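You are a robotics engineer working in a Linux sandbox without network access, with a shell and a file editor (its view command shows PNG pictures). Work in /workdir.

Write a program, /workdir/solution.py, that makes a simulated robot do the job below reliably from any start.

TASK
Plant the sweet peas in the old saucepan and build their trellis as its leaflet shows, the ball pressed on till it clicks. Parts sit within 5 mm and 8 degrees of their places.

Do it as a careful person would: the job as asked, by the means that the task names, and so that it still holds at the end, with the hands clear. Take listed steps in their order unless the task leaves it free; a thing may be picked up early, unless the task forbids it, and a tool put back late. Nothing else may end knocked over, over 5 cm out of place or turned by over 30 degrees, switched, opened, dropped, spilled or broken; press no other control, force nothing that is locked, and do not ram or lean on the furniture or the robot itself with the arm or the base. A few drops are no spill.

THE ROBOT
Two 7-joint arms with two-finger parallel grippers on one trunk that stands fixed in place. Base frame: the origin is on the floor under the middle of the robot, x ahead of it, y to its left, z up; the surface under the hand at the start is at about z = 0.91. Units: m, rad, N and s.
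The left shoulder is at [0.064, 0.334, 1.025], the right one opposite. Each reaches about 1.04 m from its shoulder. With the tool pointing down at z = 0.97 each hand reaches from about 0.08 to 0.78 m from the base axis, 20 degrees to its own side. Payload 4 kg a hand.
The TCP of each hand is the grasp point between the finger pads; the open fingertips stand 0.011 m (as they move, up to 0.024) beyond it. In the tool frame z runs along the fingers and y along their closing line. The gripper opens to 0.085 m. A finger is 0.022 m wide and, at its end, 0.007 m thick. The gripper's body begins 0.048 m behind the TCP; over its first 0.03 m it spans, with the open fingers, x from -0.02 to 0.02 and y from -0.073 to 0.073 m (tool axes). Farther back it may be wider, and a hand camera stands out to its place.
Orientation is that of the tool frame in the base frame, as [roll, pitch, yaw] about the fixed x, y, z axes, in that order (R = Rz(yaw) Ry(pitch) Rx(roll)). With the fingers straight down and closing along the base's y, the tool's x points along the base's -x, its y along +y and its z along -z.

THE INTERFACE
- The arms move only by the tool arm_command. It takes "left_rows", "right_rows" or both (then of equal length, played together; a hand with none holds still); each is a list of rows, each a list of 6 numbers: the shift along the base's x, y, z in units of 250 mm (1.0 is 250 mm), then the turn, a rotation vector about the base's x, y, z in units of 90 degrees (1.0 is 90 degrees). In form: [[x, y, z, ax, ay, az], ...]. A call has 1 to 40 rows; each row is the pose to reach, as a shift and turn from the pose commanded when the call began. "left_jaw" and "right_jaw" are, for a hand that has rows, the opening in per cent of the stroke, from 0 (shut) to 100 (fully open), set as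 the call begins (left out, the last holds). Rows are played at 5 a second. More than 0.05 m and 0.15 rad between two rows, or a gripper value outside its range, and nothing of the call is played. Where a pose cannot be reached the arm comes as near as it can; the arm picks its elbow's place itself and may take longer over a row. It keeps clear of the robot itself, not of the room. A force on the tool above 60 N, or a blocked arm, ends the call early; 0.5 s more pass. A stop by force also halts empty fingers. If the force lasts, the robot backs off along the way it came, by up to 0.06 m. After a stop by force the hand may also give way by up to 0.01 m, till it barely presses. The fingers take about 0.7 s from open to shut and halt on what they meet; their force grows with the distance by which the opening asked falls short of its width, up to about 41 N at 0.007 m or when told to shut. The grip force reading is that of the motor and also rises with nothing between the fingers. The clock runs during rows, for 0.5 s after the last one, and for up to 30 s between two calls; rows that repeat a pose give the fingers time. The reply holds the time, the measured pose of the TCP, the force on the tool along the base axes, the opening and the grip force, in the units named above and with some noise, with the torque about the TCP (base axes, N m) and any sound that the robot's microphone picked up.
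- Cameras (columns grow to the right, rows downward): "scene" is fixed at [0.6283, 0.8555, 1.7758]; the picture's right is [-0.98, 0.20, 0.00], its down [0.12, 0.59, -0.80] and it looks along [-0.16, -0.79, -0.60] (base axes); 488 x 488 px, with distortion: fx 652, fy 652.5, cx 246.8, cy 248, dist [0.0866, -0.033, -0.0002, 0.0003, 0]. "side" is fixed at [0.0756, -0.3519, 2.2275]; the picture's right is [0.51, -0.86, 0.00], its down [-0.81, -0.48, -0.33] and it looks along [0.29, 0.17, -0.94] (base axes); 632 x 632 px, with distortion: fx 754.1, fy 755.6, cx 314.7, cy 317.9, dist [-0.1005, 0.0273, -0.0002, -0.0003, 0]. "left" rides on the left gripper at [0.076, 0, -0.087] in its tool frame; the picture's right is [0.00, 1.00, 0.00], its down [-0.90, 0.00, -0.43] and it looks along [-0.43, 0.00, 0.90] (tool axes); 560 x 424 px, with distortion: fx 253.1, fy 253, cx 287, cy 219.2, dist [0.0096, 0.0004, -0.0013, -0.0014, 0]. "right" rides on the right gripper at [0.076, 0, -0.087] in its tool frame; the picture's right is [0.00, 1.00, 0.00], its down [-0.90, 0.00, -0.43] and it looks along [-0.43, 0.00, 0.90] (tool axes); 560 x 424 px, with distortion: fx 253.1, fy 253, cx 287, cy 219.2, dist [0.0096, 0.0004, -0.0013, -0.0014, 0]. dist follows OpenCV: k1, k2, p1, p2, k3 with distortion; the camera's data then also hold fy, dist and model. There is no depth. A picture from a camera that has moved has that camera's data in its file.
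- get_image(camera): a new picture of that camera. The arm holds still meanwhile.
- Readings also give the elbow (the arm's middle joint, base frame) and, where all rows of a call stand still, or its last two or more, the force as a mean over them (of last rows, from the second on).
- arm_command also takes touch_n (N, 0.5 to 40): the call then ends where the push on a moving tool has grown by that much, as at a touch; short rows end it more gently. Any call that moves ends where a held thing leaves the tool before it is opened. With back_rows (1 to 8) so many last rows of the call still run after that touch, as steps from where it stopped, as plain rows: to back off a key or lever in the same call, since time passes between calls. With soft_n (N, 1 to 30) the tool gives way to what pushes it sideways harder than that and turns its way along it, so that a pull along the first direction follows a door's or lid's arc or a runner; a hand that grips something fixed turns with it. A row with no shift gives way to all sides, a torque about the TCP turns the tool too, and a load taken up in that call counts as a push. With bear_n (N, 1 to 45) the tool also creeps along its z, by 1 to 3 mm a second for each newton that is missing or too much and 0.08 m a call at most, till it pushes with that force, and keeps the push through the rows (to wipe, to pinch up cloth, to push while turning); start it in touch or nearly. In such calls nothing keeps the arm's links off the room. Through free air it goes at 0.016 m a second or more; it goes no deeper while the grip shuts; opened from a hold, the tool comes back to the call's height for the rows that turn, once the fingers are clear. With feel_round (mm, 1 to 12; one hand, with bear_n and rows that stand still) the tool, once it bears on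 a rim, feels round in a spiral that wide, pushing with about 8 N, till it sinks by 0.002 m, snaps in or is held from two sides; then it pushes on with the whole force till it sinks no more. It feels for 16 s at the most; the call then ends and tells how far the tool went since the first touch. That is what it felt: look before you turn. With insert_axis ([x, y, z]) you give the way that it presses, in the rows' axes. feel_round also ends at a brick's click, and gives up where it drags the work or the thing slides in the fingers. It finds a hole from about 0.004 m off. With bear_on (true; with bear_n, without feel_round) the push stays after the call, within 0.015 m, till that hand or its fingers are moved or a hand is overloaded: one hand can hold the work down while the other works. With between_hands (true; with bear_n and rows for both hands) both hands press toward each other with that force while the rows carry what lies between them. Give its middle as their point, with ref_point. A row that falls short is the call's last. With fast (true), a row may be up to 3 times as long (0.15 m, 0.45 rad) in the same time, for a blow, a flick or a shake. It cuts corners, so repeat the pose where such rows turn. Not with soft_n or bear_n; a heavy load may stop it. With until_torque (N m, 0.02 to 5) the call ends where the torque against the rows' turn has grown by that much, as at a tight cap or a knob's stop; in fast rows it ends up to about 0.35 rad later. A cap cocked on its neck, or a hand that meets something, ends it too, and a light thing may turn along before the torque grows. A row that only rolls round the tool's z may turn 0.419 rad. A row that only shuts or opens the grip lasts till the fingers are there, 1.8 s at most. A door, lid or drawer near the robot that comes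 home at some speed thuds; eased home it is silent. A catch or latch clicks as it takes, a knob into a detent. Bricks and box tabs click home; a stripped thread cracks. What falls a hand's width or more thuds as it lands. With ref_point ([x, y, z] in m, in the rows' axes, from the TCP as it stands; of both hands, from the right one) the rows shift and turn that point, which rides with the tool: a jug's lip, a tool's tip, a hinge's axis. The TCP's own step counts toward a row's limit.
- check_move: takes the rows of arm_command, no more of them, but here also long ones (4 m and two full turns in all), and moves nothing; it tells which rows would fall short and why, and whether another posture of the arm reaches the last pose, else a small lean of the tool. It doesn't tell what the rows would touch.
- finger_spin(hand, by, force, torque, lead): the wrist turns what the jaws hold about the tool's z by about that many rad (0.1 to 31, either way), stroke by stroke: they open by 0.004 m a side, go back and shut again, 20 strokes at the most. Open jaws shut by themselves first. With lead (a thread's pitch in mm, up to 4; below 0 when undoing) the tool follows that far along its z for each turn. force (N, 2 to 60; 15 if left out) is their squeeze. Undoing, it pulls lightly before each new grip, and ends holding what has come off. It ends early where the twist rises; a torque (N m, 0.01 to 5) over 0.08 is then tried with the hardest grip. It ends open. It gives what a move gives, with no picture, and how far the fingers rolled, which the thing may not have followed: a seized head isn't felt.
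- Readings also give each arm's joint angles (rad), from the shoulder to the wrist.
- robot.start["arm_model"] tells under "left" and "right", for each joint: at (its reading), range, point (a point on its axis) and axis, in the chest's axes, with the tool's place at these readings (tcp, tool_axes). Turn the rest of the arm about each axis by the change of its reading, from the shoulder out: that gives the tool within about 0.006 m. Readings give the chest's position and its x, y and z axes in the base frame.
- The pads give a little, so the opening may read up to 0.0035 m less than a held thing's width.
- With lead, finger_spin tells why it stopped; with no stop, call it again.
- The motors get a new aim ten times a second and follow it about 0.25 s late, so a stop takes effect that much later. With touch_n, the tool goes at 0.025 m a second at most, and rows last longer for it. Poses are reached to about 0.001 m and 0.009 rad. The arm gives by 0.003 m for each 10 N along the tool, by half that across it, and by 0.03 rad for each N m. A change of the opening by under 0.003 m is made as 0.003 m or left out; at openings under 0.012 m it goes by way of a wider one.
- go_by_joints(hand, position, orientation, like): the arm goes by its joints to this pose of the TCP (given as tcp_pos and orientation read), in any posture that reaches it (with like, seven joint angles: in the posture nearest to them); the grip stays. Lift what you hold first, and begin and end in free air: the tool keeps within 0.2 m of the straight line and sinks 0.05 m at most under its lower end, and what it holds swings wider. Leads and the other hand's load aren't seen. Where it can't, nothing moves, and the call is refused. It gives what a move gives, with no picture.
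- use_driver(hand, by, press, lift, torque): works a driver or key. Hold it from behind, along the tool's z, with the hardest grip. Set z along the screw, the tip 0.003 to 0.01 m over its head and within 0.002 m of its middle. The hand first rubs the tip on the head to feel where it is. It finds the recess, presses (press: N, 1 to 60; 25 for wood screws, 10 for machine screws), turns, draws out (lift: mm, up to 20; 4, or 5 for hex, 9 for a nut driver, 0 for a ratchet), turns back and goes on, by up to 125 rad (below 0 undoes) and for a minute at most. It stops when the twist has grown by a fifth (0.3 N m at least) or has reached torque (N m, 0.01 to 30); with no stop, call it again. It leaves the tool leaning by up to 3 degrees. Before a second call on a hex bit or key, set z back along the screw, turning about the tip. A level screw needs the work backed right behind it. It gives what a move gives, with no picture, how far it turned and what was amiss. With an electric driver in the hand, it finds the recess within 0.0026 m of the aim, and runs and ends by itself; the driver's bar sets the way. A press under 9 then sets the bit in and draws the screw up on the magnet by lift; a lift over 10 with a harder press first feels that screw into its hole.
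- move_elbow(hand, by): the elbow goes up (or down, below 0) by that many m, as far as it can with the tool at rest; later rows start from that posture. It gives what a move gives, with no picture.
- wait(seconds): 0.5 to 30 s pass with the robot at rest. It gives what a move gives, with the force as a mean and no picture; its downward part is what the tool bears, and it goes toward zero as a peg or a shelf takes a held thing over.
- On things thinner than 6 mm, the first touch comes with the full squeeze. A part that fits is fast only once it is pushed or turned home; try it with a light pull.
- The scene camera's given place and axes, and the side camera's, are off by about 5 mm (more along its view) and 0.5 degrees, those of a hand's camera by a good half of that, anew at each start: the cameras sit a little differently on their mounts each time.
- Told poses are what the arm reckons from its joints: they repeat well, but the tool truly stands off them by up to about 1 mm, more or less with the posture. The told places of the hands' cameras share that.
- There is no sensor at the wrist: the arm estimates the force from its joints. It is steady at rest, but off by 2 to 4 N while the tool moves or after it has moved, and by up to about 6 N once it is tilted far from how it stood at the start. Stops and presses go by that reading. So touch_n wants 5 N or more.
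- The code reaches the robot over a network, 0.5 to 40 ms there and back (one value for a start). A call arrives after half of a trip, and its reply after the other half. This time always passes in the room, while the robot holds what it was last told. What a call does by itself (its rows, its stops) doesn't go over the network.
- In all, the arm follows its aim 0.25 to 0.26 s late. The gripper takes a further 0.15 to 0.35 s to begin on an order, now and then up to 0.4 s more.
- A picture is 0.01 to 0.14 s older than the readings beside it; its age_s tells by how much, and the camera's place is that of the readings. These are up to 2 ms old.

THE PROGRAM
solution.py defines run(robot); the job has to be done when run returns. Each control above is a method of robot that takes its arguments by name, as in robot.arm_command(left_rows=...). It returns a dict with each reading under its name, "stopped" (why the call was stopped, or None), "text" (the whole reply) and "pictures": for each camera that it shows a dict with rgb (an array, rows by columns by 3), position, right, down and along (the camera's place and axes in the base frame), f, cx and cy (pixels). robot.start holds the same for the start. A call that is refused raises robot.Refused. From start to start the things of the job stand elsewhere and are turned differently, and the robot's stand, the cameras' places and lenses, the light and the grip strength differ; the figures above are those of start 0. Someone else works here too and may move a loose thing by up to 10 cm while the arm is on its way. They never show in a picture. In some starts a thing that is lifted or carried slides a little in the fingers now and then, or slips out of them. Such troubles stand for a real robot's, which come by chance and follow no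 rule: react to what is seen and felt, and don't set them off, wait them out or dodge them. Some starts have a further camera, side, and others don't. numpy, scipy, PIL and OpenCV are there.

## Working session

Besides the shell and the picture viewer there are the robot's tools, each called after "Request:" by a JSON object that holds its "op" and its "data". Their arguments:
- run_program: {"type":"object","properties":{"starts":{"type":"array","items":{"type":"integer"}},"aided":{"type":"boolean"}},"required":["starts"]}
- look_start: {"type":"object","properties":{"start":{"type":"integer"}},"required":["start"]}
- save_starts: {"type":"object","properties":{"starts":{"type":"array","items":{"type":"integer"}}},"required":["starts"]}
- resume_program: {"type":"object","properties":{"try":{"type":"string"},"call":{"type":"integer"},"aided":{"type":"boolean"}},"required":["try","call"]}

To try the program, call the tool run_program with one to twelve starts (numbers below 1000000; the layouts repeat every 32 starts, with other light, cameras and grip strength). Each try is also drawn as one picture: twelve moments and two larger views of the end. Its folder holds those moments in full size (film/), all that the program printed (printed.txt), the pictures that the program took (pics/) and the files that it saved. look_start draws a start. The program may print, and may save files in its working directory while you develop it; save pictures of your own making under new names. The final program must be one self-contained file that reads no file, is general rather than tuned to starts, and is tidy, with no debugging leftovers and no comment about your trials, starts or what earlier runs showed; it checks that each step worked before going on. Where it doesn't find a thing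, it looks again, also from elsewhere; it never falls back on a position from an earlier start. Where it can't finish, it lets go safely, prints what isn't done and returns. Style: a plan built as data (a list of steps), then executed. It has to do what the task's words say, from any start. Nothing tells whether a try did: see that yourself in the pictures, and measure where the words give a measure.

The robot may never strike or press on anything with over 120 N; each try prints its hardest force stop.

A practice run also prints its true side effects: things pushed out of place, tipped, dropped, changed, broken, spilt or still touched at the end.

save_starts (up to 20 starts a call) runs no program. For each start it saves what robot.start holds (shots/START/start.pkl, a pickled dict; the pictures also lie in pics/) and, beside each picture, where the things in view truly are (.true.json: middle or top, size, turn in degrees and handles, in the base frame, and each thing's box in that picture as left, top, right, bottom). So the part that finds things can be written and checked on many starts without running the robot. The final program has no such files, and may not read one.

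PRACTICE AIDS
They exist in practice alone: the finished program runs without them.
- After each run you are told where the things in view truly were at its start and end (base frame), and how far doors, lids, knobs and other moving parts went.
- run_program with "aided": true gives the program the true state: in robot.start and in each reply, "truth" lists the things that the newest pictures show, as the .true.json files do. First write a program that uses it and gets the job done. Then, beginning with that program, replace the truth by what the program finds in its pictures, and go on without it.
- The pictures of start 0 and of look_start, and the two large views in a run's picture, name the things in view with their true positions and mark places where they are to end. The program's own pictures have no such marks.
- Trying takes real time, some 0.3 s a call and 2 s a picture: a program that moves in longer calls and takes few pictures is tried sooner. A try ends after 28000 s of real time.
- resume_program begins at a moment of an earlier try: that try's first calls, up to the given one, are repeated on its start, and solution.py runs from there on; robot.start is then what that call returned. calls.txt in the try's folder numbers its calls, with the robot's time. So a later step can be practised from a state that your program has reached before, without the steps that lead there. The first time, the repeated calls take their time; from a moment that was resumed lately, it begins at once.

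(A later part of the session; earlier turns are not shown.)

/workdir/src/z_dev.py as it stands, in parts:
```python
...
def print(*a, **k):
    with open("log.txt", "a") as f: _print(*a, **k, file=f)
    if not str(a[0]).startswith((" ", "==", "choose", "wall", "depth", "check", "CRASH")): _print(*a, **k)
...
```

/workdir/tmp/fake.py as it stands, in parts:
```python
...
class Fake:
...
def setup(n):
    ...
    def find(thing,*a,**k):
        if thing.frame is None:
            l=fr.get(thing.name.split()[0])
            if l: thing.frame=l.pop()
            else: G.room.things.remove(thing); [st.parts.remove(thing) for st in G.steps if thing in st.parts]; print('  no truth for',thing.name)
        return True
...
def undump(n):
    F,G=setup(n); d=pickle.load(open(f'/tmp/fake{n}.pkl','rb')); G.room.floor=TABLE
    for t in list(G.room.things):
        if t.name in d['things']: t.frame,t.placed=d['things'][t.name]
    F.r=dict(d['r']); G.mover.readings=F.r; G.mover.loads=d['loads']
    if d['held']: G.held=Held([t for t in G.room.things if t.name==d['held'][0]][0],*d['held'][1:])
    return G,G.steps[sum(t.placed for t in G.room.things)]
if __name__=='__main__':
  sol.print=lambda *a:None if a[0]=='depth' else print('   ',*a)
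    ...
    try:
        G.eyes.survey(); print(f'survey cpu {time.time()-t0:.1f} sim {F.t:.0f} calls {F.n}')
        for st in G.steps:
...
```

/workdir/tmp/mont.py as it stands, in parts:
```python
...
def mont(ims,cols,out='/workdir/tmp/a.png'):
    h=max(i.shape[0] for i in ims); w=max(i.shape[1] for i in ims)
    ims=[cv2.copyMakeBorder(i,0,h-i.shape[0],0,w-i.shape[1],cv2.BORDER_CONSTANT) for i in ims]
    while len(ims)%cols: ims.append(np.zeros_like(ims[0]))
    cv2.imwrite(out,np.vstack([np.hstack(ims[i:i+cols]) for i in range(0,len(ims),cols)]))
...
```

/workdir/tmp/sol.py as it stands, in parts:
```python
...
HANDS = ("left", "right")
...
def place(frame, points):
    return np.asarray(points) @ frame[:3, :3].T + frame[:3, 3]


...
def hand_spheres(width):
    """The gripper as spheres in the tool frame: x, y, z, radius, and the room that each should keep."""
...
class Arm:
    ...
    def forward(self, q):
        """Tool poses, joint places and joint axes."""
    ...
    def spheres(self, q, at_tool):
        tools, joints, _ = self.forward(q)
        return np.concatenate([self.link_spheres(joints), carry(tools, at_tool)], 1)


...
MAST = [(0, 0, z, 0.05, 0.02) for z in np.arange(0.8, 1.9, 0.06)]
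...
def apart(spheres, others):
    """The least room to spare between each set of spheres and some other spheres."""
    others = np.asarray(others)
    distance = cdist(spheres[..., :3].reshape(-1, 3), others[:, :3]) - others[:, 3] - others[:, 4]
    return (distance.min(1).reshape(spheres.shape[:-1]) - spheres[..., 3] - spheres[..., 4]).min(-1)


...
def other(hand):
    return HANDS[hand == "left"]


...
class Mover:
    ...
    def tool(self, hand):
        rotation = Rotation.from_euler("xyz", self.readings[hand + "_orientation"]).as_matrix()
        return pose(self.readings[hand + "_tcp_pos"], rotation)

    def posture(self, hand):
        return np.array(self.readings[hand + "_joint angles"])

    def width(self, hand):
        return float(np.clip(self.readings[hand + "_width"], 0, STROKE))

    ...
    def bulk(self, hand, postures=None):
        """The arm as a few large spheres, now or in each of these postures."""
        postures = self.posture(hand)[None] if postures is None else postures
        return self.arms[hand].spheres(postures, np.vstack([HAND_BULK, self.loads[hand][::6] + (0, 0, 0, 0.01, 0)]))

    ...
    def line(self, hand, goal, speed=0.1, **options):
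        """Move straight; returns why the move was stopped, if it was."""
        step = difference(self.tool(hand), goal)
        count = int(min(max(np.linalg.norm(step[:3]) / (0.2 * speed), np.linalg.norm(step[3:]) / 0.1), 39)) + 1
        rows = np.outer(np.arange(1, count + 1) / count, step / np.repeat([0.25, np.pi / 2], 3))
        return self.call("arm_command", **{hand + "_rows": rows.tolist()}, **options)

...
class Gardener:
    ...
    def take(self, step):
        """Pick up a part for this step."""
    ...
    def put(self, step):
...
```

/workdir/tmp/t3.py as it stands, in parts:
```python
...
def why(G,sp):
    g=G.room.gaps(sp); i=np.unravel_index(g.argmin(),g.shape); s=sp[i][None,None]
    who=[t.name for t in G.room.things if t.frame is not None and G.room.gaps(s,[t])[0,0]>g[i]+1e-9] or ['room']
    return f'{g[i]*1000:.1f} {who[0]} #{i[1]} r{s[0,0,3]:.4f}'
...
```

```bash
cd /workdir; grep -v "qerr\|jaw=100" runs/019_start2/log.txt | cut -c1-200
```

```text
wall -0.4970000000000001 back 0.6690000000000002 mounts {'left': '[2.0 -0.8 -1.6|-0.0 -0.1 -0.2]', 'right': '[4.3 1.7 0.7|0.1 0.1 0.2]'}
   saucepan: err[0.7 0.8 -0.5] true z[0.91, 1.015] tilt 0 yaw -92.0 (mine -92.1)
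   rack: err[0.3 -0.7 -0.3] true z[0.91, 0.95] tilt 0 yaw -90.0 (mine -90.6)
   cane 1: err[-0.2 -0.8 -0.2] true z[0.915, 1.205] tilt 0 yaw -90.0 (mine -90.6)
   cane 2: err[-0.7 -0.8 -0.2] true z[0.915, 1.205] tilt 0 yaw -90.0 (mine -90.6)
   cane 3: err[-0.2 -0.8 -0.2] true z[0.915, 1.205] tilt 0 yaw -90.0 (mine -90.6)
   label: err[-0.5 -0.7 -0.2] true z[0.915, 1.01] tilt 0 yaw -90.0 (mine -90.6)
   blue hoop: err[2.8 1.0 -1.0] true z[0.91, 0.926] tilt 0 yaw -106.0 (mine -106.5)
   white hoop: err[0.3 -1.1 -3.1] true z[0.91, 0.926] tilt 0 yaw -70.0 (mine -70.0)
   dome: err[1.4 1.6 -0.4] true z[0.91, 0.986] tilt 0 yaw -91.0 (mine -91.1)
   ball: err[-0.5 -0.7 -0.2] true z[0.91, 0.94] tilt 90 yaw 96.0 (mine -269.9)
   seedling 1: err[-0.6 0.8 0.1] true z[0.91, 0.992] tilt 0 yaw -115.0 (mine -95.9)
   seedling 2: err[0.5 0.6 0.0] true z[0.91, 0.992] tilt 0 yaw -102.0 (mine -91.9)
   seedling 3: err[3.5 -1.7 0.1] true z[0.91, 0.992] tilt 0 yaw -65.0 (mine -88.7)
== survey done at call 31 t 58 cpu 15
choose seedling 3 right tilt 0 az 0 above 0 at [ 0.6216 -0.1627  0.9101]
  #32 t64 r arm jaw=61 p[ 0.3814 -0.109   1.1006] F[ 0.7  2.7 -3. ] w0.0525 g0  
  fit 036_confirm_1: SEEDLING [-0.7 0.5 0.0|-0.0 -0.0 -0.9] 69/103
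  #38 t75 r arm touch=8 p[ 0.6208 -0.1614  0.9705] F[-0.2  0.1 -0.8] w0.0521 g0  
  #39 t76 r arm jaw=35 p[ 0.6204 -0.1623  0.9709] F[ 0.3  0.2 -1.6] w0.0380 g23  
  fit 047_measure_2: SEEDLING [-1.5 -0.5 3.1|0.1 -0.2 0.0] 5/17,49/87; ALL_MARKS [0.1 0.6 0.0|0.0 -0.0 0.1] 181/186,161/222
  fit 050_measure_3: SEEDLING [0.1 0.1 0.3|0.1 -0.0 0.0] 5/14,52/86; ALL_MARKS [0.1 -0.0 -0.0|0.0 -0.0 0.0] 140/162,137/231
  #52 t95 r arm touch=6 p[ 0.49   -0.0607  1.0358] F[-1.4  0.8  0.5] w0.0380 g23  
  #53 t96 r arm touch=6 p[ 0.4896 -0.0607  1.0108] F[-0.5 -0.2  4.9] w0.0380 g23  
depth 0.0 0.03124042396480076
  #55 t98 r arm jaw=53 p[ 0.4896 -0.0612  1.0098] F[ 0.3  0.3 -0.5] w0.0455 g0  
  fit 058_check_4: SEEDLING [-0.8 0.2 3.1|0.1 -0.3 -0.0] 43/48,96/107
check seedling 3 0.8979427301995108 [-0.0002  0.0006  0.0048  0.0024 -0.011   0.3498]
   seedling 3: err[1.1 1.0 4.3] true z[0.95, 1.032] tilt 0 yaw -49.0 (mine -71.9)
== seedling 3 done at call 58 t 100 cpu 18
choose seedling 1 right tilt 0 az 0 above 0 at [ 0.2964 -0.0792  0.9101]
  #59 t102 r arm jaw=61 p[ 0.4893 -0.0611  1.0544] F[-0.3  2.1 -1.9] w0.0525 g0  
  fit 062_confirm_5: SEEDLING [0.1 -0.4 0.0|0.0 0.0 -1.9] 91/103
  #64 t109 r arm touch=8 p[ 0.2971 -0.0789  0.9706] F[-0.2  0.8 -0.3] w0.0525 g0  
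  #65 t111 r arm jaw=35 p[ 0.2966 -0.0792  0.9714] F[-0.3  1.  -0.2] w0.0376 g18  
  fit 072_measure_6: SEEDLING [0.5 0.1 2.0|0.2 -0.6 -0.0] 10/18,49/85; SMALL_MARKS [-0.0 -0.3 -0.4|0.0 -0.0 0.0] 70/85,62/111
  fit 075_measure_7: SEEDLING [0.8 0.3 -1.2|-0.1 0.1 0.0] 15/20,55/84; SMALL_MARKS [-0.1 -0.0 -0.1|0.0 -0.0 -0.0] 64/84,54/121
  #77 t126 r arm touch=6 p[ 0.485  -0.1318  1.0373] F[ 0.4  0.4 -0.8] w0.0376 g18  
  #78 t128 r arm touch=6 p[ 0.4839 -0.1315  1.0113] F[-0.8  0.7  0.6] w0.0376 g17  
depth 0.0 0.032779952779660615
  #80 t129 r arm jaw=52 p[ 0.4841 -0.1315  1.012 ] F[-0.4  0.9 -0.8] w0.0452 g0  
  fit 083_check_8: SEEDLING [-0.0 -0.2 3.3|0.0 -0.2 -0.0] 43/50,89/105
check seedling 1 0.8618238067626953 [-0.0005 -0.0002  0.0045  0.0044  0.0006 -0.6998]
   seedling 1: err[0.6 -0.4 3.4] true z[0.95, 1.032] tilt 0 yaw -147.0 (mine -132.1)
== seedling 1 done at call 83 t 131 cpu 21
choose seedling 2 right tilt 0 az 0 above 0 at [ 0.3005 -0.2014  0.91  ]
  #84 t134 r arm jaw=61 p[ 0.4836 -0.1313  1.057 ] F[-0.1  1.7 -1.2] w0.0521 g0  
  fit 087_confirm_9: SEEDLING [-0.8 -0.2 0.0|0.0 -0.0 -0.8] 94/103
  #89 t140 r arm touch=8 p[ 0.2999 -0.2015  0.971 ] F[-1.1  0.8  0.6] w0.0521 g0  
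  #90 t141 r arm jaw=35 p[ 0.2999 -0.2015  0.9711] F[-1.1  0.8  0.7] w0.0383 g23  
  fit 098_measure_10: SEEDLING [-1.7 -0.6 2.3|-0.1 0.1 -0.0] 7/9,60/89; SMALL_MARKS [0.0 -0.4 -0.3|0.0 -0.0 -0.1] 45/56,103/127
  fit 101_measure_11: SEEDLING [0.5 0.2 0.6|0.0 -0.2 -0.1] 4/9,59/88; SMALL_MARKS [-0.2 -0.1 0.1|0.0 -0.0 0.0] 21/31,105/143
  #103 t157 r arm touch=6 p[ 0.4273 -0.0947  1.0348] F[-0.3  0.5 -0.4] w0.0383 g24  
  #104 t159 r arm touch=6 p[ 0.4271 -0.0947  1.0113] F[-1.   0.3  3.5] w0.0383 g24  
depth 0.0 0.030421330508440873
  #106 t161 r arm jaw=53 p[ 0.4273 -0.0946  1.0101] F[-0.8  0.3 -0.3] w0.0459 g0  
  fit 109_check_12: SEEDLING [0.8 0.4 2.6|-0.1 0.4 -0.0] 53/57,96/106
check seedling 2 0.9328236496239378 [ 0.0006  0.0005  0.0053 -0.0007  0.0078  0.0037]
   seedling 2: err[0.0 -0.4 4.0] true z[0.95, 1.032] tilt 0 yaw -101.0 (mine -91.8)
== seedling 2 done at call 109 t 162 cpu 25
choose label right tilt 44 az -5 above 0 at [ 0.5366 -0.4277  0.9148]
  #110 t165 r arm jaw=35 p[ 0.4269 -0.095   1.0551] F[-0.1 -0.2 -3.5] w0.0300 g0  
  fit 114_confirm_13: ? [1.2 0.2 0.1|0.2 -0.0 -0.1] 539/639
  #116 t178 r arm touch=8 p[ 0.5224 -0.4268  1.0128] F[-1.   2.5 -2.2] w0.0300 g0  
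  #117 t179 r arm jaw=9 p[ 0.5224 -0.4267  1.0131] F[-0.9  2.4 -2.2] w0.0165 g26  
  REFUSED 120 go_by_joints it found no way there; nothing moved {'position': [0.539, -0.186, 1.249], 'orientation': [2.764, 1.251, 2.838], 'like': [0.122, -0.199, -0.341, 2.073, -1.642, -0.327, -1.795
  fit 127_measure_14: LABEL [0.9 -0.2 -0.1|-0.1 0.7 0.1] 73/130,91/146; SMALL_MARKS [1.5 -0.1 -0.0|0.0 0.0 -0.1] 16/35,43/73
  fit 130_measure_15: LABEL [0.5 -0.0 0.3|0.0 -1.0 -0.3] 86/99,93/109; SMALL_MARKS [-0.1 -0.0 0.1|-0.0 0.0 -0.2] 13/35,17/26
  #132 t201 r arm touch=6 p[ 0.387  -0.128   1.0752] F[-0.8  3.7 -1.7] w0.0165 g26  
  #133 t203 r arm touch=6 p[ 0.3864 -0.1277  1.0477] F[0.  2.7 2.2] w0.0165 g25  
depth 0.0 0.034583664414232995
  #135 t206 r arm jaw=28 p[ 0.3863 -0.1276  1.0467] F[ 0.2  3.7 -2.3] w0.0231 g0  
  fit 138_check_16: LABEL [0.3 -0.1 -0.9|-0.1 -0.4 -1.6] 60/67,55/55
check label 1.0 [ 0.0004  0.0001 -0.0004 -0.0014 -0.0106 -0.0284]
   label: err[1.3 -0.6 -1.6] true z[0.95, 1.045] tilt 0 yaw -92.0 (mine -94.0)
== label done at call 138 t 207 cpu 30
choose cane 3 right tilt 60 az 0 above 0 at [ 0.5393 -0.2776  0.9152]
  #139 t208 r arm jaw=26 p[ 0.3556 -0.1241  1.0793] F[ 2.2  2.9 -3.6] w0.0231 g0  
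  fit 141_confirm_17: ? [-0.6 -0.8 0.2|-0.2 0.0 -0.1] 777/851
  #143 t214 r arm touch=8 p[ 0.5294 -0.27    1.1047] F[ 0.6  6.3 -4. ] w0.0231 g0  
  #144 t215 r arm jaw=0 p[ 0.5296 -0.2702  1.1045] F[ 1.2  6.1 -3.9] w0.0076 g30  
  fit 152_measure_18: CANE [-0.1 0.5 -0.1|0.2 -0.0 -0.1] 139/150,235/277; SMALL_MARKS [-0.8 0.1 0.1|0.0 -0.0 0.4] 38/53,0/0
  fit 155_measure_19: CANE [0.4 -0.2 0.2|-0.0 0.0 0.0] 169/192,238/274; SMALL_MARKS [-0.0 -0.0 -0.0|0.0 -0.0 0.0] 36/53,0/0
  #157 t230 r arm touch=6 p[ 0.52   -0.0947  1.1668] F[ 0.2  4.9 -3.7] w0.0076 g30  
  #158 t234 r arm touch=6 p[ 0.5194 -0.094   1.1144] F[1.9 4.1 1.1] w0.0076 g30  
depth 0.0 0.05917791370999015
  #160 t236 r arm jaw=17 p[ 0.5193 -0.0939  1.1125] F[ 1.5  4.8 -3.6] w0.0145 g0  
  fit 163_check_20: CANE [0.3 -0.4 0.5|-0.2 0.0 0.1] 114/172,271/348
check cane 3 0.7779111314093929 [ 0.0005 -0.0007  0.0013 -0.0047 -0.0044  0.3301]
   cane 3: err[1.0 -0.8 0.3] true z[0.925, 1.215] tilt 0 yaw -72.0 (mine -73.0)
== cane 3 done at call 163 t 237 cpu 33
choose cane 2 right tilt 60 az 0 above 0 at [ 0.5382 -0.3283  0.9151]
  #164 t239 r arm jaw=26 p[ 0.4837 -0.0791  1.1349] F[ 1.6  4.2 -5.4] w0.0224 g0  
  fit 167_confirm_21: ? [0.3 0.4 0.0|0.0 -0.0 0.2] 609/653
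  #169 t247 r arm touch=8 p[ 0.5272 -0.324   1.105 ] F[ 0.2  4.4 -3.9] w0.0224 g0  
  #170 t248 r arm jaw=0 p[ 0.5273 -0.3243  1.105 ] F[ 0.3  4.5 -4.1] w0.0076 g30  
  fit 177_measure_22: CANE [-2.0 -0.6 -0.7|-0.2 0.9 -0.2] 128/162,240/268; SMALL_MARKS [-0.1 -0.3 0.0|0.0 -0.0 -0.3] 22/35,0/0
  fit 180_measure_23: CANE [0.5 0.2 0.4|0.2 -0.7 0.0] 149/189,241/278; SMALL_MARKS [0.3 0.3 0.1|-0.0 0.0 -0.0] 18/32,20/29
  fit 183_measure_24: CANE [-0.4 -0.8 -0.2|-0.2 0.2 -0.1] 136/189,229/263; SMALL_MARKS [-0.0 0.2 0.1|-0.0 -0.0 0.1] 23/35,21/30
  #185 t264 r arm touch=6 p[ 0.4261 -0.0429  1.1675] F[ 2.1  2.7 -0.9] w0.0076 g29  
  #186 t267 r arm touch=6 p[ 0.4257 -0.0418  1.115 ] F[0.6 0.5 2.6] w0.0076 g30  
depth 0.0 0.05950798107639543
  #188 t269 r arm jaw=17 p[ 0.4253 -0.0417  1.1136] F[ 2.7  2.  -3.6] w0.0145 g0  
  fit 191_check_25: CANE [-0.7 -0.5 1.0|-0.3 -0.2 -0.3] 70/119,271/362
check cane 2 0.748320521570701 [ 0.0001 -0.0006  0.0016 -0.0117 -0.0036  0.6937]
   cane 2: err[0.8 -0.6 0.8] true z[0.925, 1.215] tilt 1 yaw -53.0 (mine -52.4)
== cane 2 done at call 191 t 270 cpu 36
choose cane 1 right tilt 60 az 0 above 0 at [ 0.5379 -0.3779  0.9152]
  #192 t272 r arm jaw=26 p[ 0.3884 -0.0539  1.136 ] F[ 1.6  2.9 -3.5] w0.0224 g0  
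  fit 194_confirm_26: ? [0.2 0.5 -0.1|-0.1 -0.1 -0.0] 364/402
  #196 t277 r arm touch=8 p[ 0.5263 -0.3731  1.1049] F[ 0.5  4.7 -3.7] w0.0224 g0  
  #197 t278 r arm jaw=0 p[ 0.5264 -0.3731  1.1048] F[ 0.4  4.5 -3.7] w0.0076 g29  
  fit 203_measure_27: CANE [0.0 0.3 -0.0|0.1 -0.1 -0.3] 131/146,243/276; SMALL_MARKS [-0.0 -0.6 -0.1|0.0 -0.0 0.0] 21/28,0/0
  fit 206_measure_28: CANE [-0.1 -0.1 -0.1|-0.0 0.1 -0.1] 131/154,244/275; SMALL_MARKS [0.2 0.3 0.1|0.0 -0.0 0.1] 20/30,11/14
  #208 t292 r arm touch=6 p[ 0.4207 -0.1514  1.1662] F[ 1.3  5.1 -3.8] w0.0076 g29  
  #209 t295 r arm touch=6 p[ 0.4214 -0.1508  1.1149] F[ 1.2  3.4 -2.9] w0.0076 g29 stopped in row 14 (right hand): TOUCH 
  #210 t296 r arm touch=6 p[ 0.4201 -0.1501  1.115 ] F[1.5 3.4 1.9] w0.0076 g30  
depth 0.0 0.05898270902302327
  #212 t298 r arm jaw=17 p[ 0.4201 -0.1516  1.1129] F[ 1.7  2.7 -3.3] w0.0145 g0  
  fit 215_check_29: CANE [-0.2 0.0 0.5|-0.1 0.0 0.0] 171/190,273/339
check cane 1 0.9019188328793174 [ 0.0007  0.0003  0.0015 -0.002  -0.0045  0.3501]
   cane 1: err[0.8 -0.9 0.5] true z[0.925, 1.215] tilt 0 yaw -72.0 (mine -71.9)
== cane 1 done at call 215 t 300 cpu 38
choose blue hoop left tilt 40 az -90 above 1 at [0.5626 0.1033 0.9091]
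  #216 t302 l arm jaw=45 p[0.4844 0.0438 1.083 ] F[ 0.4 -0.9 -2. ] w0.0380 g0  
  fit 218_confirm_30: BLUE_HOOP [-1.5 -0.7 -0.2|0.1 0.0 0.0] 460/505
  #220 t307 l arm touch=8 p[0.6264 0.0978 0.9373] F[1.8 0.4 0.6] w0.0380 g0  
  #221 t308 l arm jaw=19 p[0.6264 0.0978 0.9374] F[1.6 0.6 0.7] w0.0241 g24  
  fit 233_measure_31: BLUE_HOOP [0.6 -0.0 0.1|0.2 -0.4 0.1] 547/594,384/413; CANE [-0.5 0.2 -0.2|-0.1 0.2 0.0] 70/94,79/82; CANE [-0.4 -0.2 -0.0|0.5 0.5 -0.0] 0/0,140/160; CANE [-0.3 1.2 -0.2|0.2 0.2 
  fit 236_measure_32: BLUE_HOOP [-0.2 -0.0 0.2|0.1 0.3 0.1] 575/595,409/429; CANE [0.4 0.2 -0.3|0.1 -0.2 0.0] 78/112,80/81; CANE [0.5 0.3 0.0|-0.2 -0.1 -0.0] 0/0,117/161; CANE [0.2 0.4 -0.2|0.1 -0.0 -
  #238 t337 l arm touch=6 p[ 0.5316 -0.0842  1.2353] F[ 1.  -0.4  0.4] w0.0241 g23  
  #239 t344 l arm touch=6 p[ 0.5315 -0.0848  1.1029] F[ 1.3 -0.7  4.2] w0.0241 g24  
depth 0.0 0.14064700851540768
  #241 t346 l arm jaw=37 p[ 0.5311 -0.0853  1.101 ] F[ 0.5 -0.7  0.4] w0.0314 g0  
  fit 244_check_33: BLUE_HOOP [-0.1 -0.3 -0.7|0.0 0.1 -0.0] 429/450,196/201
check blue hoop 0.9747579394288324 [-0.0005  0.0002  0.0018 -0.0015  0.002  -0.0048]
   blue hoop: err[1.8 0.4 -1.1] true z[1.075, 1.091] tilt 0 yaw -92.0 (mine -92.2)
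== blue hoop done at call 244 t 348 cpu 41
choose white hoop left tilt 50 az -90 above 1 at [ 0.3544 -0.3761  0.9071]
  #245 t350 l arm jaw=39 p[ 0.5327 -0.0562  1.1354] F[ 1.  -1.2 -1.8] w0.0340 g0  
  fit 250_confirm_34: WHITE_HOOP [1.9 1.6 0.4|-0.0 -0.0 -0.1] 481/498
  #252 t364 l arm touch=8 p[ 0.4121 -0.3367  0.9342] F[0.3 0.3 1.9] w0.0340 g0  
  #253 t365 l arm jaw=13 p[ 0.4117 -0.337   0.9343] F[ 0.3 -0.2  1.1] w0.0182 g21  
  fit 264_measure_35: WHITE_HOOP [0.3 0.4 1.3|-0.2 -0.1 0.1] 419/582,160/416; CANE [-0.1 0.2 -0.1|0.0 0.2 0.1] 54/76,75/81; CANE [-0.1 -0.5 -0.0|0.2 -0.2 -0.0] 0/0,99/139; CANE [-0.7 0.1 -0.1|0.3 -0.2
  fit 267_measure_36: WHITE_HOOP [0.1 0.4 -0.1|0.0 0.1 0.0] 437/576,219/438; CANE [0.2 0.1 -0.2|-0.1 -0.0 0.0] 73/93,80/81; CANE [-0.1 -0.1 0.0|0.1 0.0 -0.0] 0/0,91/140; CANE [0.0 0.1 -0.1|-0.0 0.0 0.
  #269 t385 l arm touch=6 p[ 0.5313 -0.0836  1.2337] F[ 1.6 -0.9  0. ] w0.0182 g21  
  #270 t389 l arm touch=6 p[ 0.5306 -0.0832  1.1734] F[-0.1 -1.5  4.1] w0.0182 g20  
depth 0.0 0.06684209374496408
  #272 t391 l arm jaw=30 p[ 0.5307 -0.0831  1.1734] F[ 0.1 -1.5  1.7] w0.0251 g0  
  fit 275_check_37: WHITE_HOOP [1.0 1.5 -0.9|-0.2 0.0 -0.4] 356/438,320/451
check white hoop 0.8135148139849101 [ 0.0003  0.0016 -0.0009 -0.0031 -0.0003 -0.0019]
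   white hoop: err[2.2 0.8 -0.9] true z[1.148, 1.164] tilt 0 yaw -92.0 (mine -92.1)
== white hoop done at call 275 t 392 cpu 45
choose dome left tilt 45 az 180 above 0 at [0.3412 0.1159 0.9096]
  #276 t394 l arm jaw=25 p[ 0.5312 -0.0489  1.2023] F[ 0.4 -1.9 -0.4] w0.0211 g0  
  fit 280_confirm_38: DOME [-0.4 0.3 -0.3|-0.0 0.0 -0.1] 278/340
  #282 t406 l arm touch=8 p[0.3165 0.0766 0.9708] F[-1.   0.3  1.3] w0.0211 g0  
  #283 t408 l arm jaw=0 p[0.3164 0.0766 0.9709] F[-0.6  0.2  1. ] w0.0069 g29  
  fit 293_measure_39: DOME [-0.7 1.5 -0.5|-0.3 -0.5 -0.0] 328/342,303/333; CANE [0.5 0.6 -0.0|0.0 -0.1 0.1] 97/129,65/82; CANE [0.7 0.3 -0.1|-0.5 0.0 -0.0] 66/76,72/111; CANE [0.4 0.6 -0.2|-0.2 0.3 0.
  fit 296_measure_40: DOME [0.0 -0.2 -0.8|0.1 0.3 0.0] 316/338,288/334; CANE [-0.0 -0.0 0.0|-0.0 0.0 0.1] 113/151,65/82; CANE [0.6 0.4 -0.2|0.1 -0.1 -0.0] 71/105,71/109; CANE [-0.1 -0.1 -0.2|-0.1 0.0 
  #298 t430 l arm touch=6 p[ 0.4455 -0.0547  1.2712] F[1.8 0.1 0.5] w0.0069 g30  
  #299 t432 l arm touch=6 p[ 0.445  -0.0548  1.2607] F[ 0.7 -0.1  1.1] w0.0069 g30 stopped in row 6 (left hand): TOUCH 
  #300 t433 l arm touch=6 p[ 0.4453 -0.0549  1.2607] F[1.6 0.  0.5] w0.0069 g30 stopped in row 3 (left hand): TOUCH 
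depth 0.011105601664719585 0.016899054288552765
  #302 t435 l arm jaw=16 p[ 0.4453 -0.0547  1.2614] F[ 1.3 -0.3 -0.1] w0.0139 g0  
  fit 305_check_41: DOME [0.4 -0.5 -0.1|-0.3 -0.3 -0.1] 321/330,336/402
check dome 0.9725783839370266 [ 0.0003  0.0016  0.0004  0.0018 -0.002  -2.0923]
   dome: err[1.4 0.1 -0.7] true z[1.199, 1.275] tilt 0 yaw 148.0 (mine -211.8)
== dome done at call 305 t 437 cpu 47
choose ball right tilt 75 az 0 above 1 at [ 0.4064 -0.2211  0.9248]
  #306 t440 r arm jaw=52 p[ 0.4303 -0.1849  1.3368] F[ 1.8  0.6 -3.3] w0.0446 g0  
  fit 308_confirm_42: BALL [0.8 -0.5 0.0|-0.6 1.8 -0.6] 77/84
  #310 t446 r arm touch=8 p[ 0.4115 -0.2499  0.94  ] F[-1.6 -0.7  0. ] w0.0446 g0  
  #311 t448 r arm jaw=26 p[ 0.4115 -0.2499  0.94  ] F[-1.2 -1.  -0.1] w0.0297 g21  
  fit 319_measure_43: BALL [0.4 0.4 -1.0|-0.1 1.4 -0.0] 27/30,59/70; DOME [0.1 -0.3 -0.0|-0.2 -0.2 -0.2] 365/372,116/154
  fit 322_measure_44: BALL [0.3 -0.3 -0.2|-0.6 0.3 -0.0] 17/28,60/69; DOME [0.2 0.0 -0.1|-0.0 -0.1 0.0] 366/373,91/148
  #324 t467 r arm touch=6 p[ 0.4509 -0.1001  1.2957] F[ 2.4  3.5 -4.4] w0.0297 g20  
  #325 t468 r arm touch=6 p[ 0.4498 -0.1001  1.293 ] F[2.4 3.3 0.7] w0.0297 g20  
depth 0.0 0.010606478279518997
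  #326 t471 r arm touch=12 p[ 0.4499 -0.0991  1.2918] F[ 2.9  3.4 -2.6] w0.0297 g20 stopped in row 14 (right hand): TOUCH  heard: snap
depth 0.011806478279518862  z of: [4.189, -4.538]
chest position: [-0.0, 0.0002, 1.0247]
chest axes: [[1.0, 0.0, 0.0], [0.0, 1.0, 0.0], [0.0, 0.0, 1.0]]
heard: snap
stopped in row 14 (right hand): the force on the tool changed by as much as was asked; the commanded pose now lies on the row's line, as far along as the tool got
  #327 t475 r arm touch=20 p[ 0.449  -0.099   1.2906] F[ 3.2  3.6 14.7] w0.0297 g21  
depth 0.013008705103338958 20.6
right_joint angles: [-0.086, -0.442, -0.531, 2.122, 0.099, 0.044, -0.305]
right_elbow: [-0.123, -0.32, 1.4039]
right joints allow a turn about the tool's z of: [4.189, -4.538]
chest position: [-0.0003, 0.0003, 1.0247]
chest axes: [[1.0, 0.0, 0.0003], [0.0, 1.0, -0.0001], [-0.0003, 0.0001, 1.0]]
  #328 t478 r arm touch=30 p[ 0.4491 -0.0986  1.2776] F[ 2.8  4.2 16.9] w0.0287 g19  
depth 0.026006478279518852 force: 19.1
right_joint angles: [-0.145, -0.447, -0.583, 2.162, 0.089, -0.01, -0.318]
right_elbow: [-0.1239, -0.31, 1.4029]
right joints allow a turn about the tool's z of: [5.76, -6.283]
chest position: [-0.0003, 0.0002, 1.0247]
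chest axes: [[1.0, 0.0, 0.0003], [0.0, 1.0, 0.0], [-0.0003, 0.0, 1.0]]
  #329 t482 r arm touch=38 p[ 0.4497 -0.0983  1.2682] F[ 1.3  1.9 25.1] w0.0231 g5  
depth 0.03540647827951893 force: 5.0
right_joint angles: [-0.175, -0.445, -0.609, 2.201, 0.08, -0.072, -0.323]
right_elbow: [-0.123, -0.3041, 1.403]
right joints allow a turn about the tool's z of: [4.189, -4.887]
chest position: [-0.0004, 0.0002, 1.0247]
chest axes: [[1.0, 0.0, 0.0004], [0.0, 1.0, 0.0], [-0.0004, 0.0, 1.0]]
  #330 t483 r arm  p[ 0.4496 -0.0984  1.2682] F[ 1.3  2.5 23.8] w0.0231 g5  
  #331 t484 r arm jaw=43 p[ 0.4505 -0.0996  1.2673] F[ 3.7  0.8 23.6] w0.0373 g0  
  #332 t485 r arm  p[ 0.4104 -0.1134  1.2738] F[ 8.9  4.8 13. ] w0.0370 g0  
  fit 334_check_45: BALL [-2.7 0.5 -3.1|-0.6 -0.1 -0.1] 0/54,12/80
check ball 0.15 [-0.0024  0.0049 -0.0244 -0.0019 -0.0528  0.3523]
   ball: err[44.3 10.7 -28.6] true z[1.265, 1.308] tilt 7 yaw -146.0 (mine -71.8)
== ball done at call 334 t 485 cpu 51
```

```bash
cd /workdir/tmp; cat > topview.py <<'E'
from fake import *
def top(G,size=430):
    im=np.full((size,int(size*1.25),3),255,np.uint8); k=size/0.72
    P=lambda p:np.c_[(0.28-p[:,1])*k,(0.78-p[:,0])*k].astype(int)
    cols={'sau':(0,0,200),'rac':(40,80,140),'can':(0,160,160),'lab':(0,0,0),'blu':(220,60,0),'whi':(150,150,150),'dom':(0,180,0),'bal':(0,200,255),'see':(0,100,0)}
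    for t in G.room.things:
        if t.frame is not None:
            for u,v in P(place(t.frame,t.shape.cloud)):
                if 0<=v<im.shape[0] and 0<=u<im.shape[1]: im[v,u]=cols[t.name[:3]]
    for a,b in (((0,G.room.wall),(0.8,G.room.wall)),((G.room.back,0.15),(G.room.back,G.room.wall+0.22)),((0.21,0.3),(0.21,-0.7))):
        q=P(np.array([a,b])); cv2.line(im,tuple(q[0]),tuple(q[1]),(0,0,0),1)
    return im
if __name__=='__main__':
    ims=[]
    for n in map(int,sys.argv[1:]):
        F,G=setup(n)
        for t in list(G.room.things): G.eyes.find(t)
        im=top(G,250); cv2.putText(im,str(n),(5,18),0,0.6,(0,0,0),2); ims.append(im)
    mont.mont(ims,4)
E
python topview.py 0 1 2 3 4 5 6 7 8 9 10 11 12 13 14 15
```

```text
  no truth for rack
```

View /workdir/tmp/a.png

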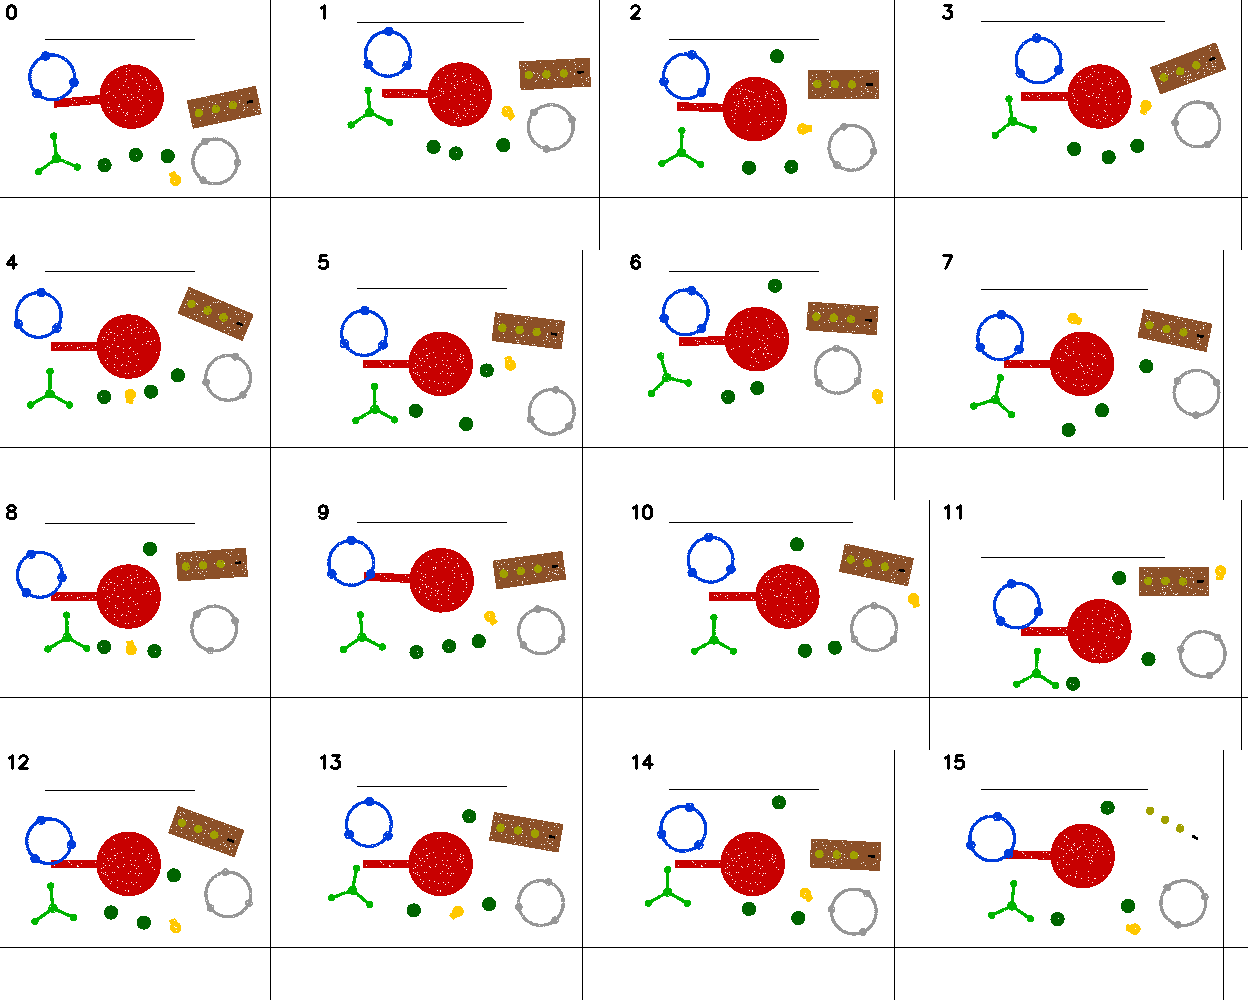

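```bash
cd /workdir/tmp; cat > t9.py <<'E'
from fake import *
from t3 import why
for n in map(int,sys.argv[1:]):
    G,st=undump(n); m=G.mover; print(n,st.parts[0].name,'held',G.held and G.held.hand,{h:m.tool(h)[:3,3].round(2) for h in HANDS},m.posture('right').round(2))
    op=m.path
    def p(h,goal):
        t0=time.time(); r=op(h,goal); arm=m.arms[h]; q=m.posture(h)[None]
        print('   path',h,bool(r),arm.forward(goal[None])[0][0][:3,3].round(2),goal.round(2),f'{time.time()-t0:.1f}', 'start:',why(G,arm.spheres(q,hand_spheres(m.width(h)))),apart(m.bulk(h),m.bulk(other(h))[0]),apart(m.bulk(h),MAST)); return r
    m.path=p
    try:
        if not G.held: G.take(st)
        G.put(st)
    except Trouble as e: print('  ',e)
E
python t9.py 0 3 5 9 10 12 2>&1 | cut -c1-220
```

```text
0 cane 1 held left {'left': array([ 0.46, -0.16,  1.23]), 'right': array([ 0.33, -0.2 ,  1.48])} [-0.17 -0.38  0.11  1.18 -0.76  1.58  0.65]
   path left True [ 0.46 -0.16  1.23] [ 0.98  0.63 -0.71  1.    1.44  1.67  1.58] 0.0 start: 40.0 room #0 r0.0560 [0.0259] [0.0603]
   no free place for the right hand
3 white hoop held left {'left': array([ 0.46, -0.24,  1.28]), 'right': array([ 0.33, -0.4 ,  1.24])} [-0.53 -0.14  0.    1.39 -0.25  1.79  1.16]
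   path left True [ 0.46 -0.24  1.28] [ 0.92  0.49 -0.51  0.88 -2.27 -1.2   2.3 ] 0.0 start: 40.0 room #0 r0.0560 [0.0464] [0.0799]
   no free place for the right hand
5 white hoop held None {'left': array([ 0.52, -0.04,  1.13]), 'right': array([ 0.35, -0.12,  1.31])} [-0.14 -0.41 -0.8   1.52 -2.85 -1.24 -2.47]
   no free place for the right hand
9 white hoop held None {'left': array([ 0.47, -0.06,  1.13]), 'right': array([ 0.53, -0.21,  1.31])} [-0.84  0.16 -0.75  1.23  2.46 -1.39 -0.59]
   no free place for the right hand
10 white hoop held None {'left': array([ 0.57, -0.13,  1.12]), 'right': array([ 0.41, -0.13,  1.31])} [ 0.67  0.18 -0.77  1.53  1.29  1.9   1.34]
   no free place for the right hand
12 white hoop held None {'left': array([ 0.52, -0.04,  1.13]), 'right': array([ 0.34, -0.15,  1.28])} [ 0.1  -0.67 -0.45  1.99  0.19  0.7   0.98]
   no free place for the right hand
```

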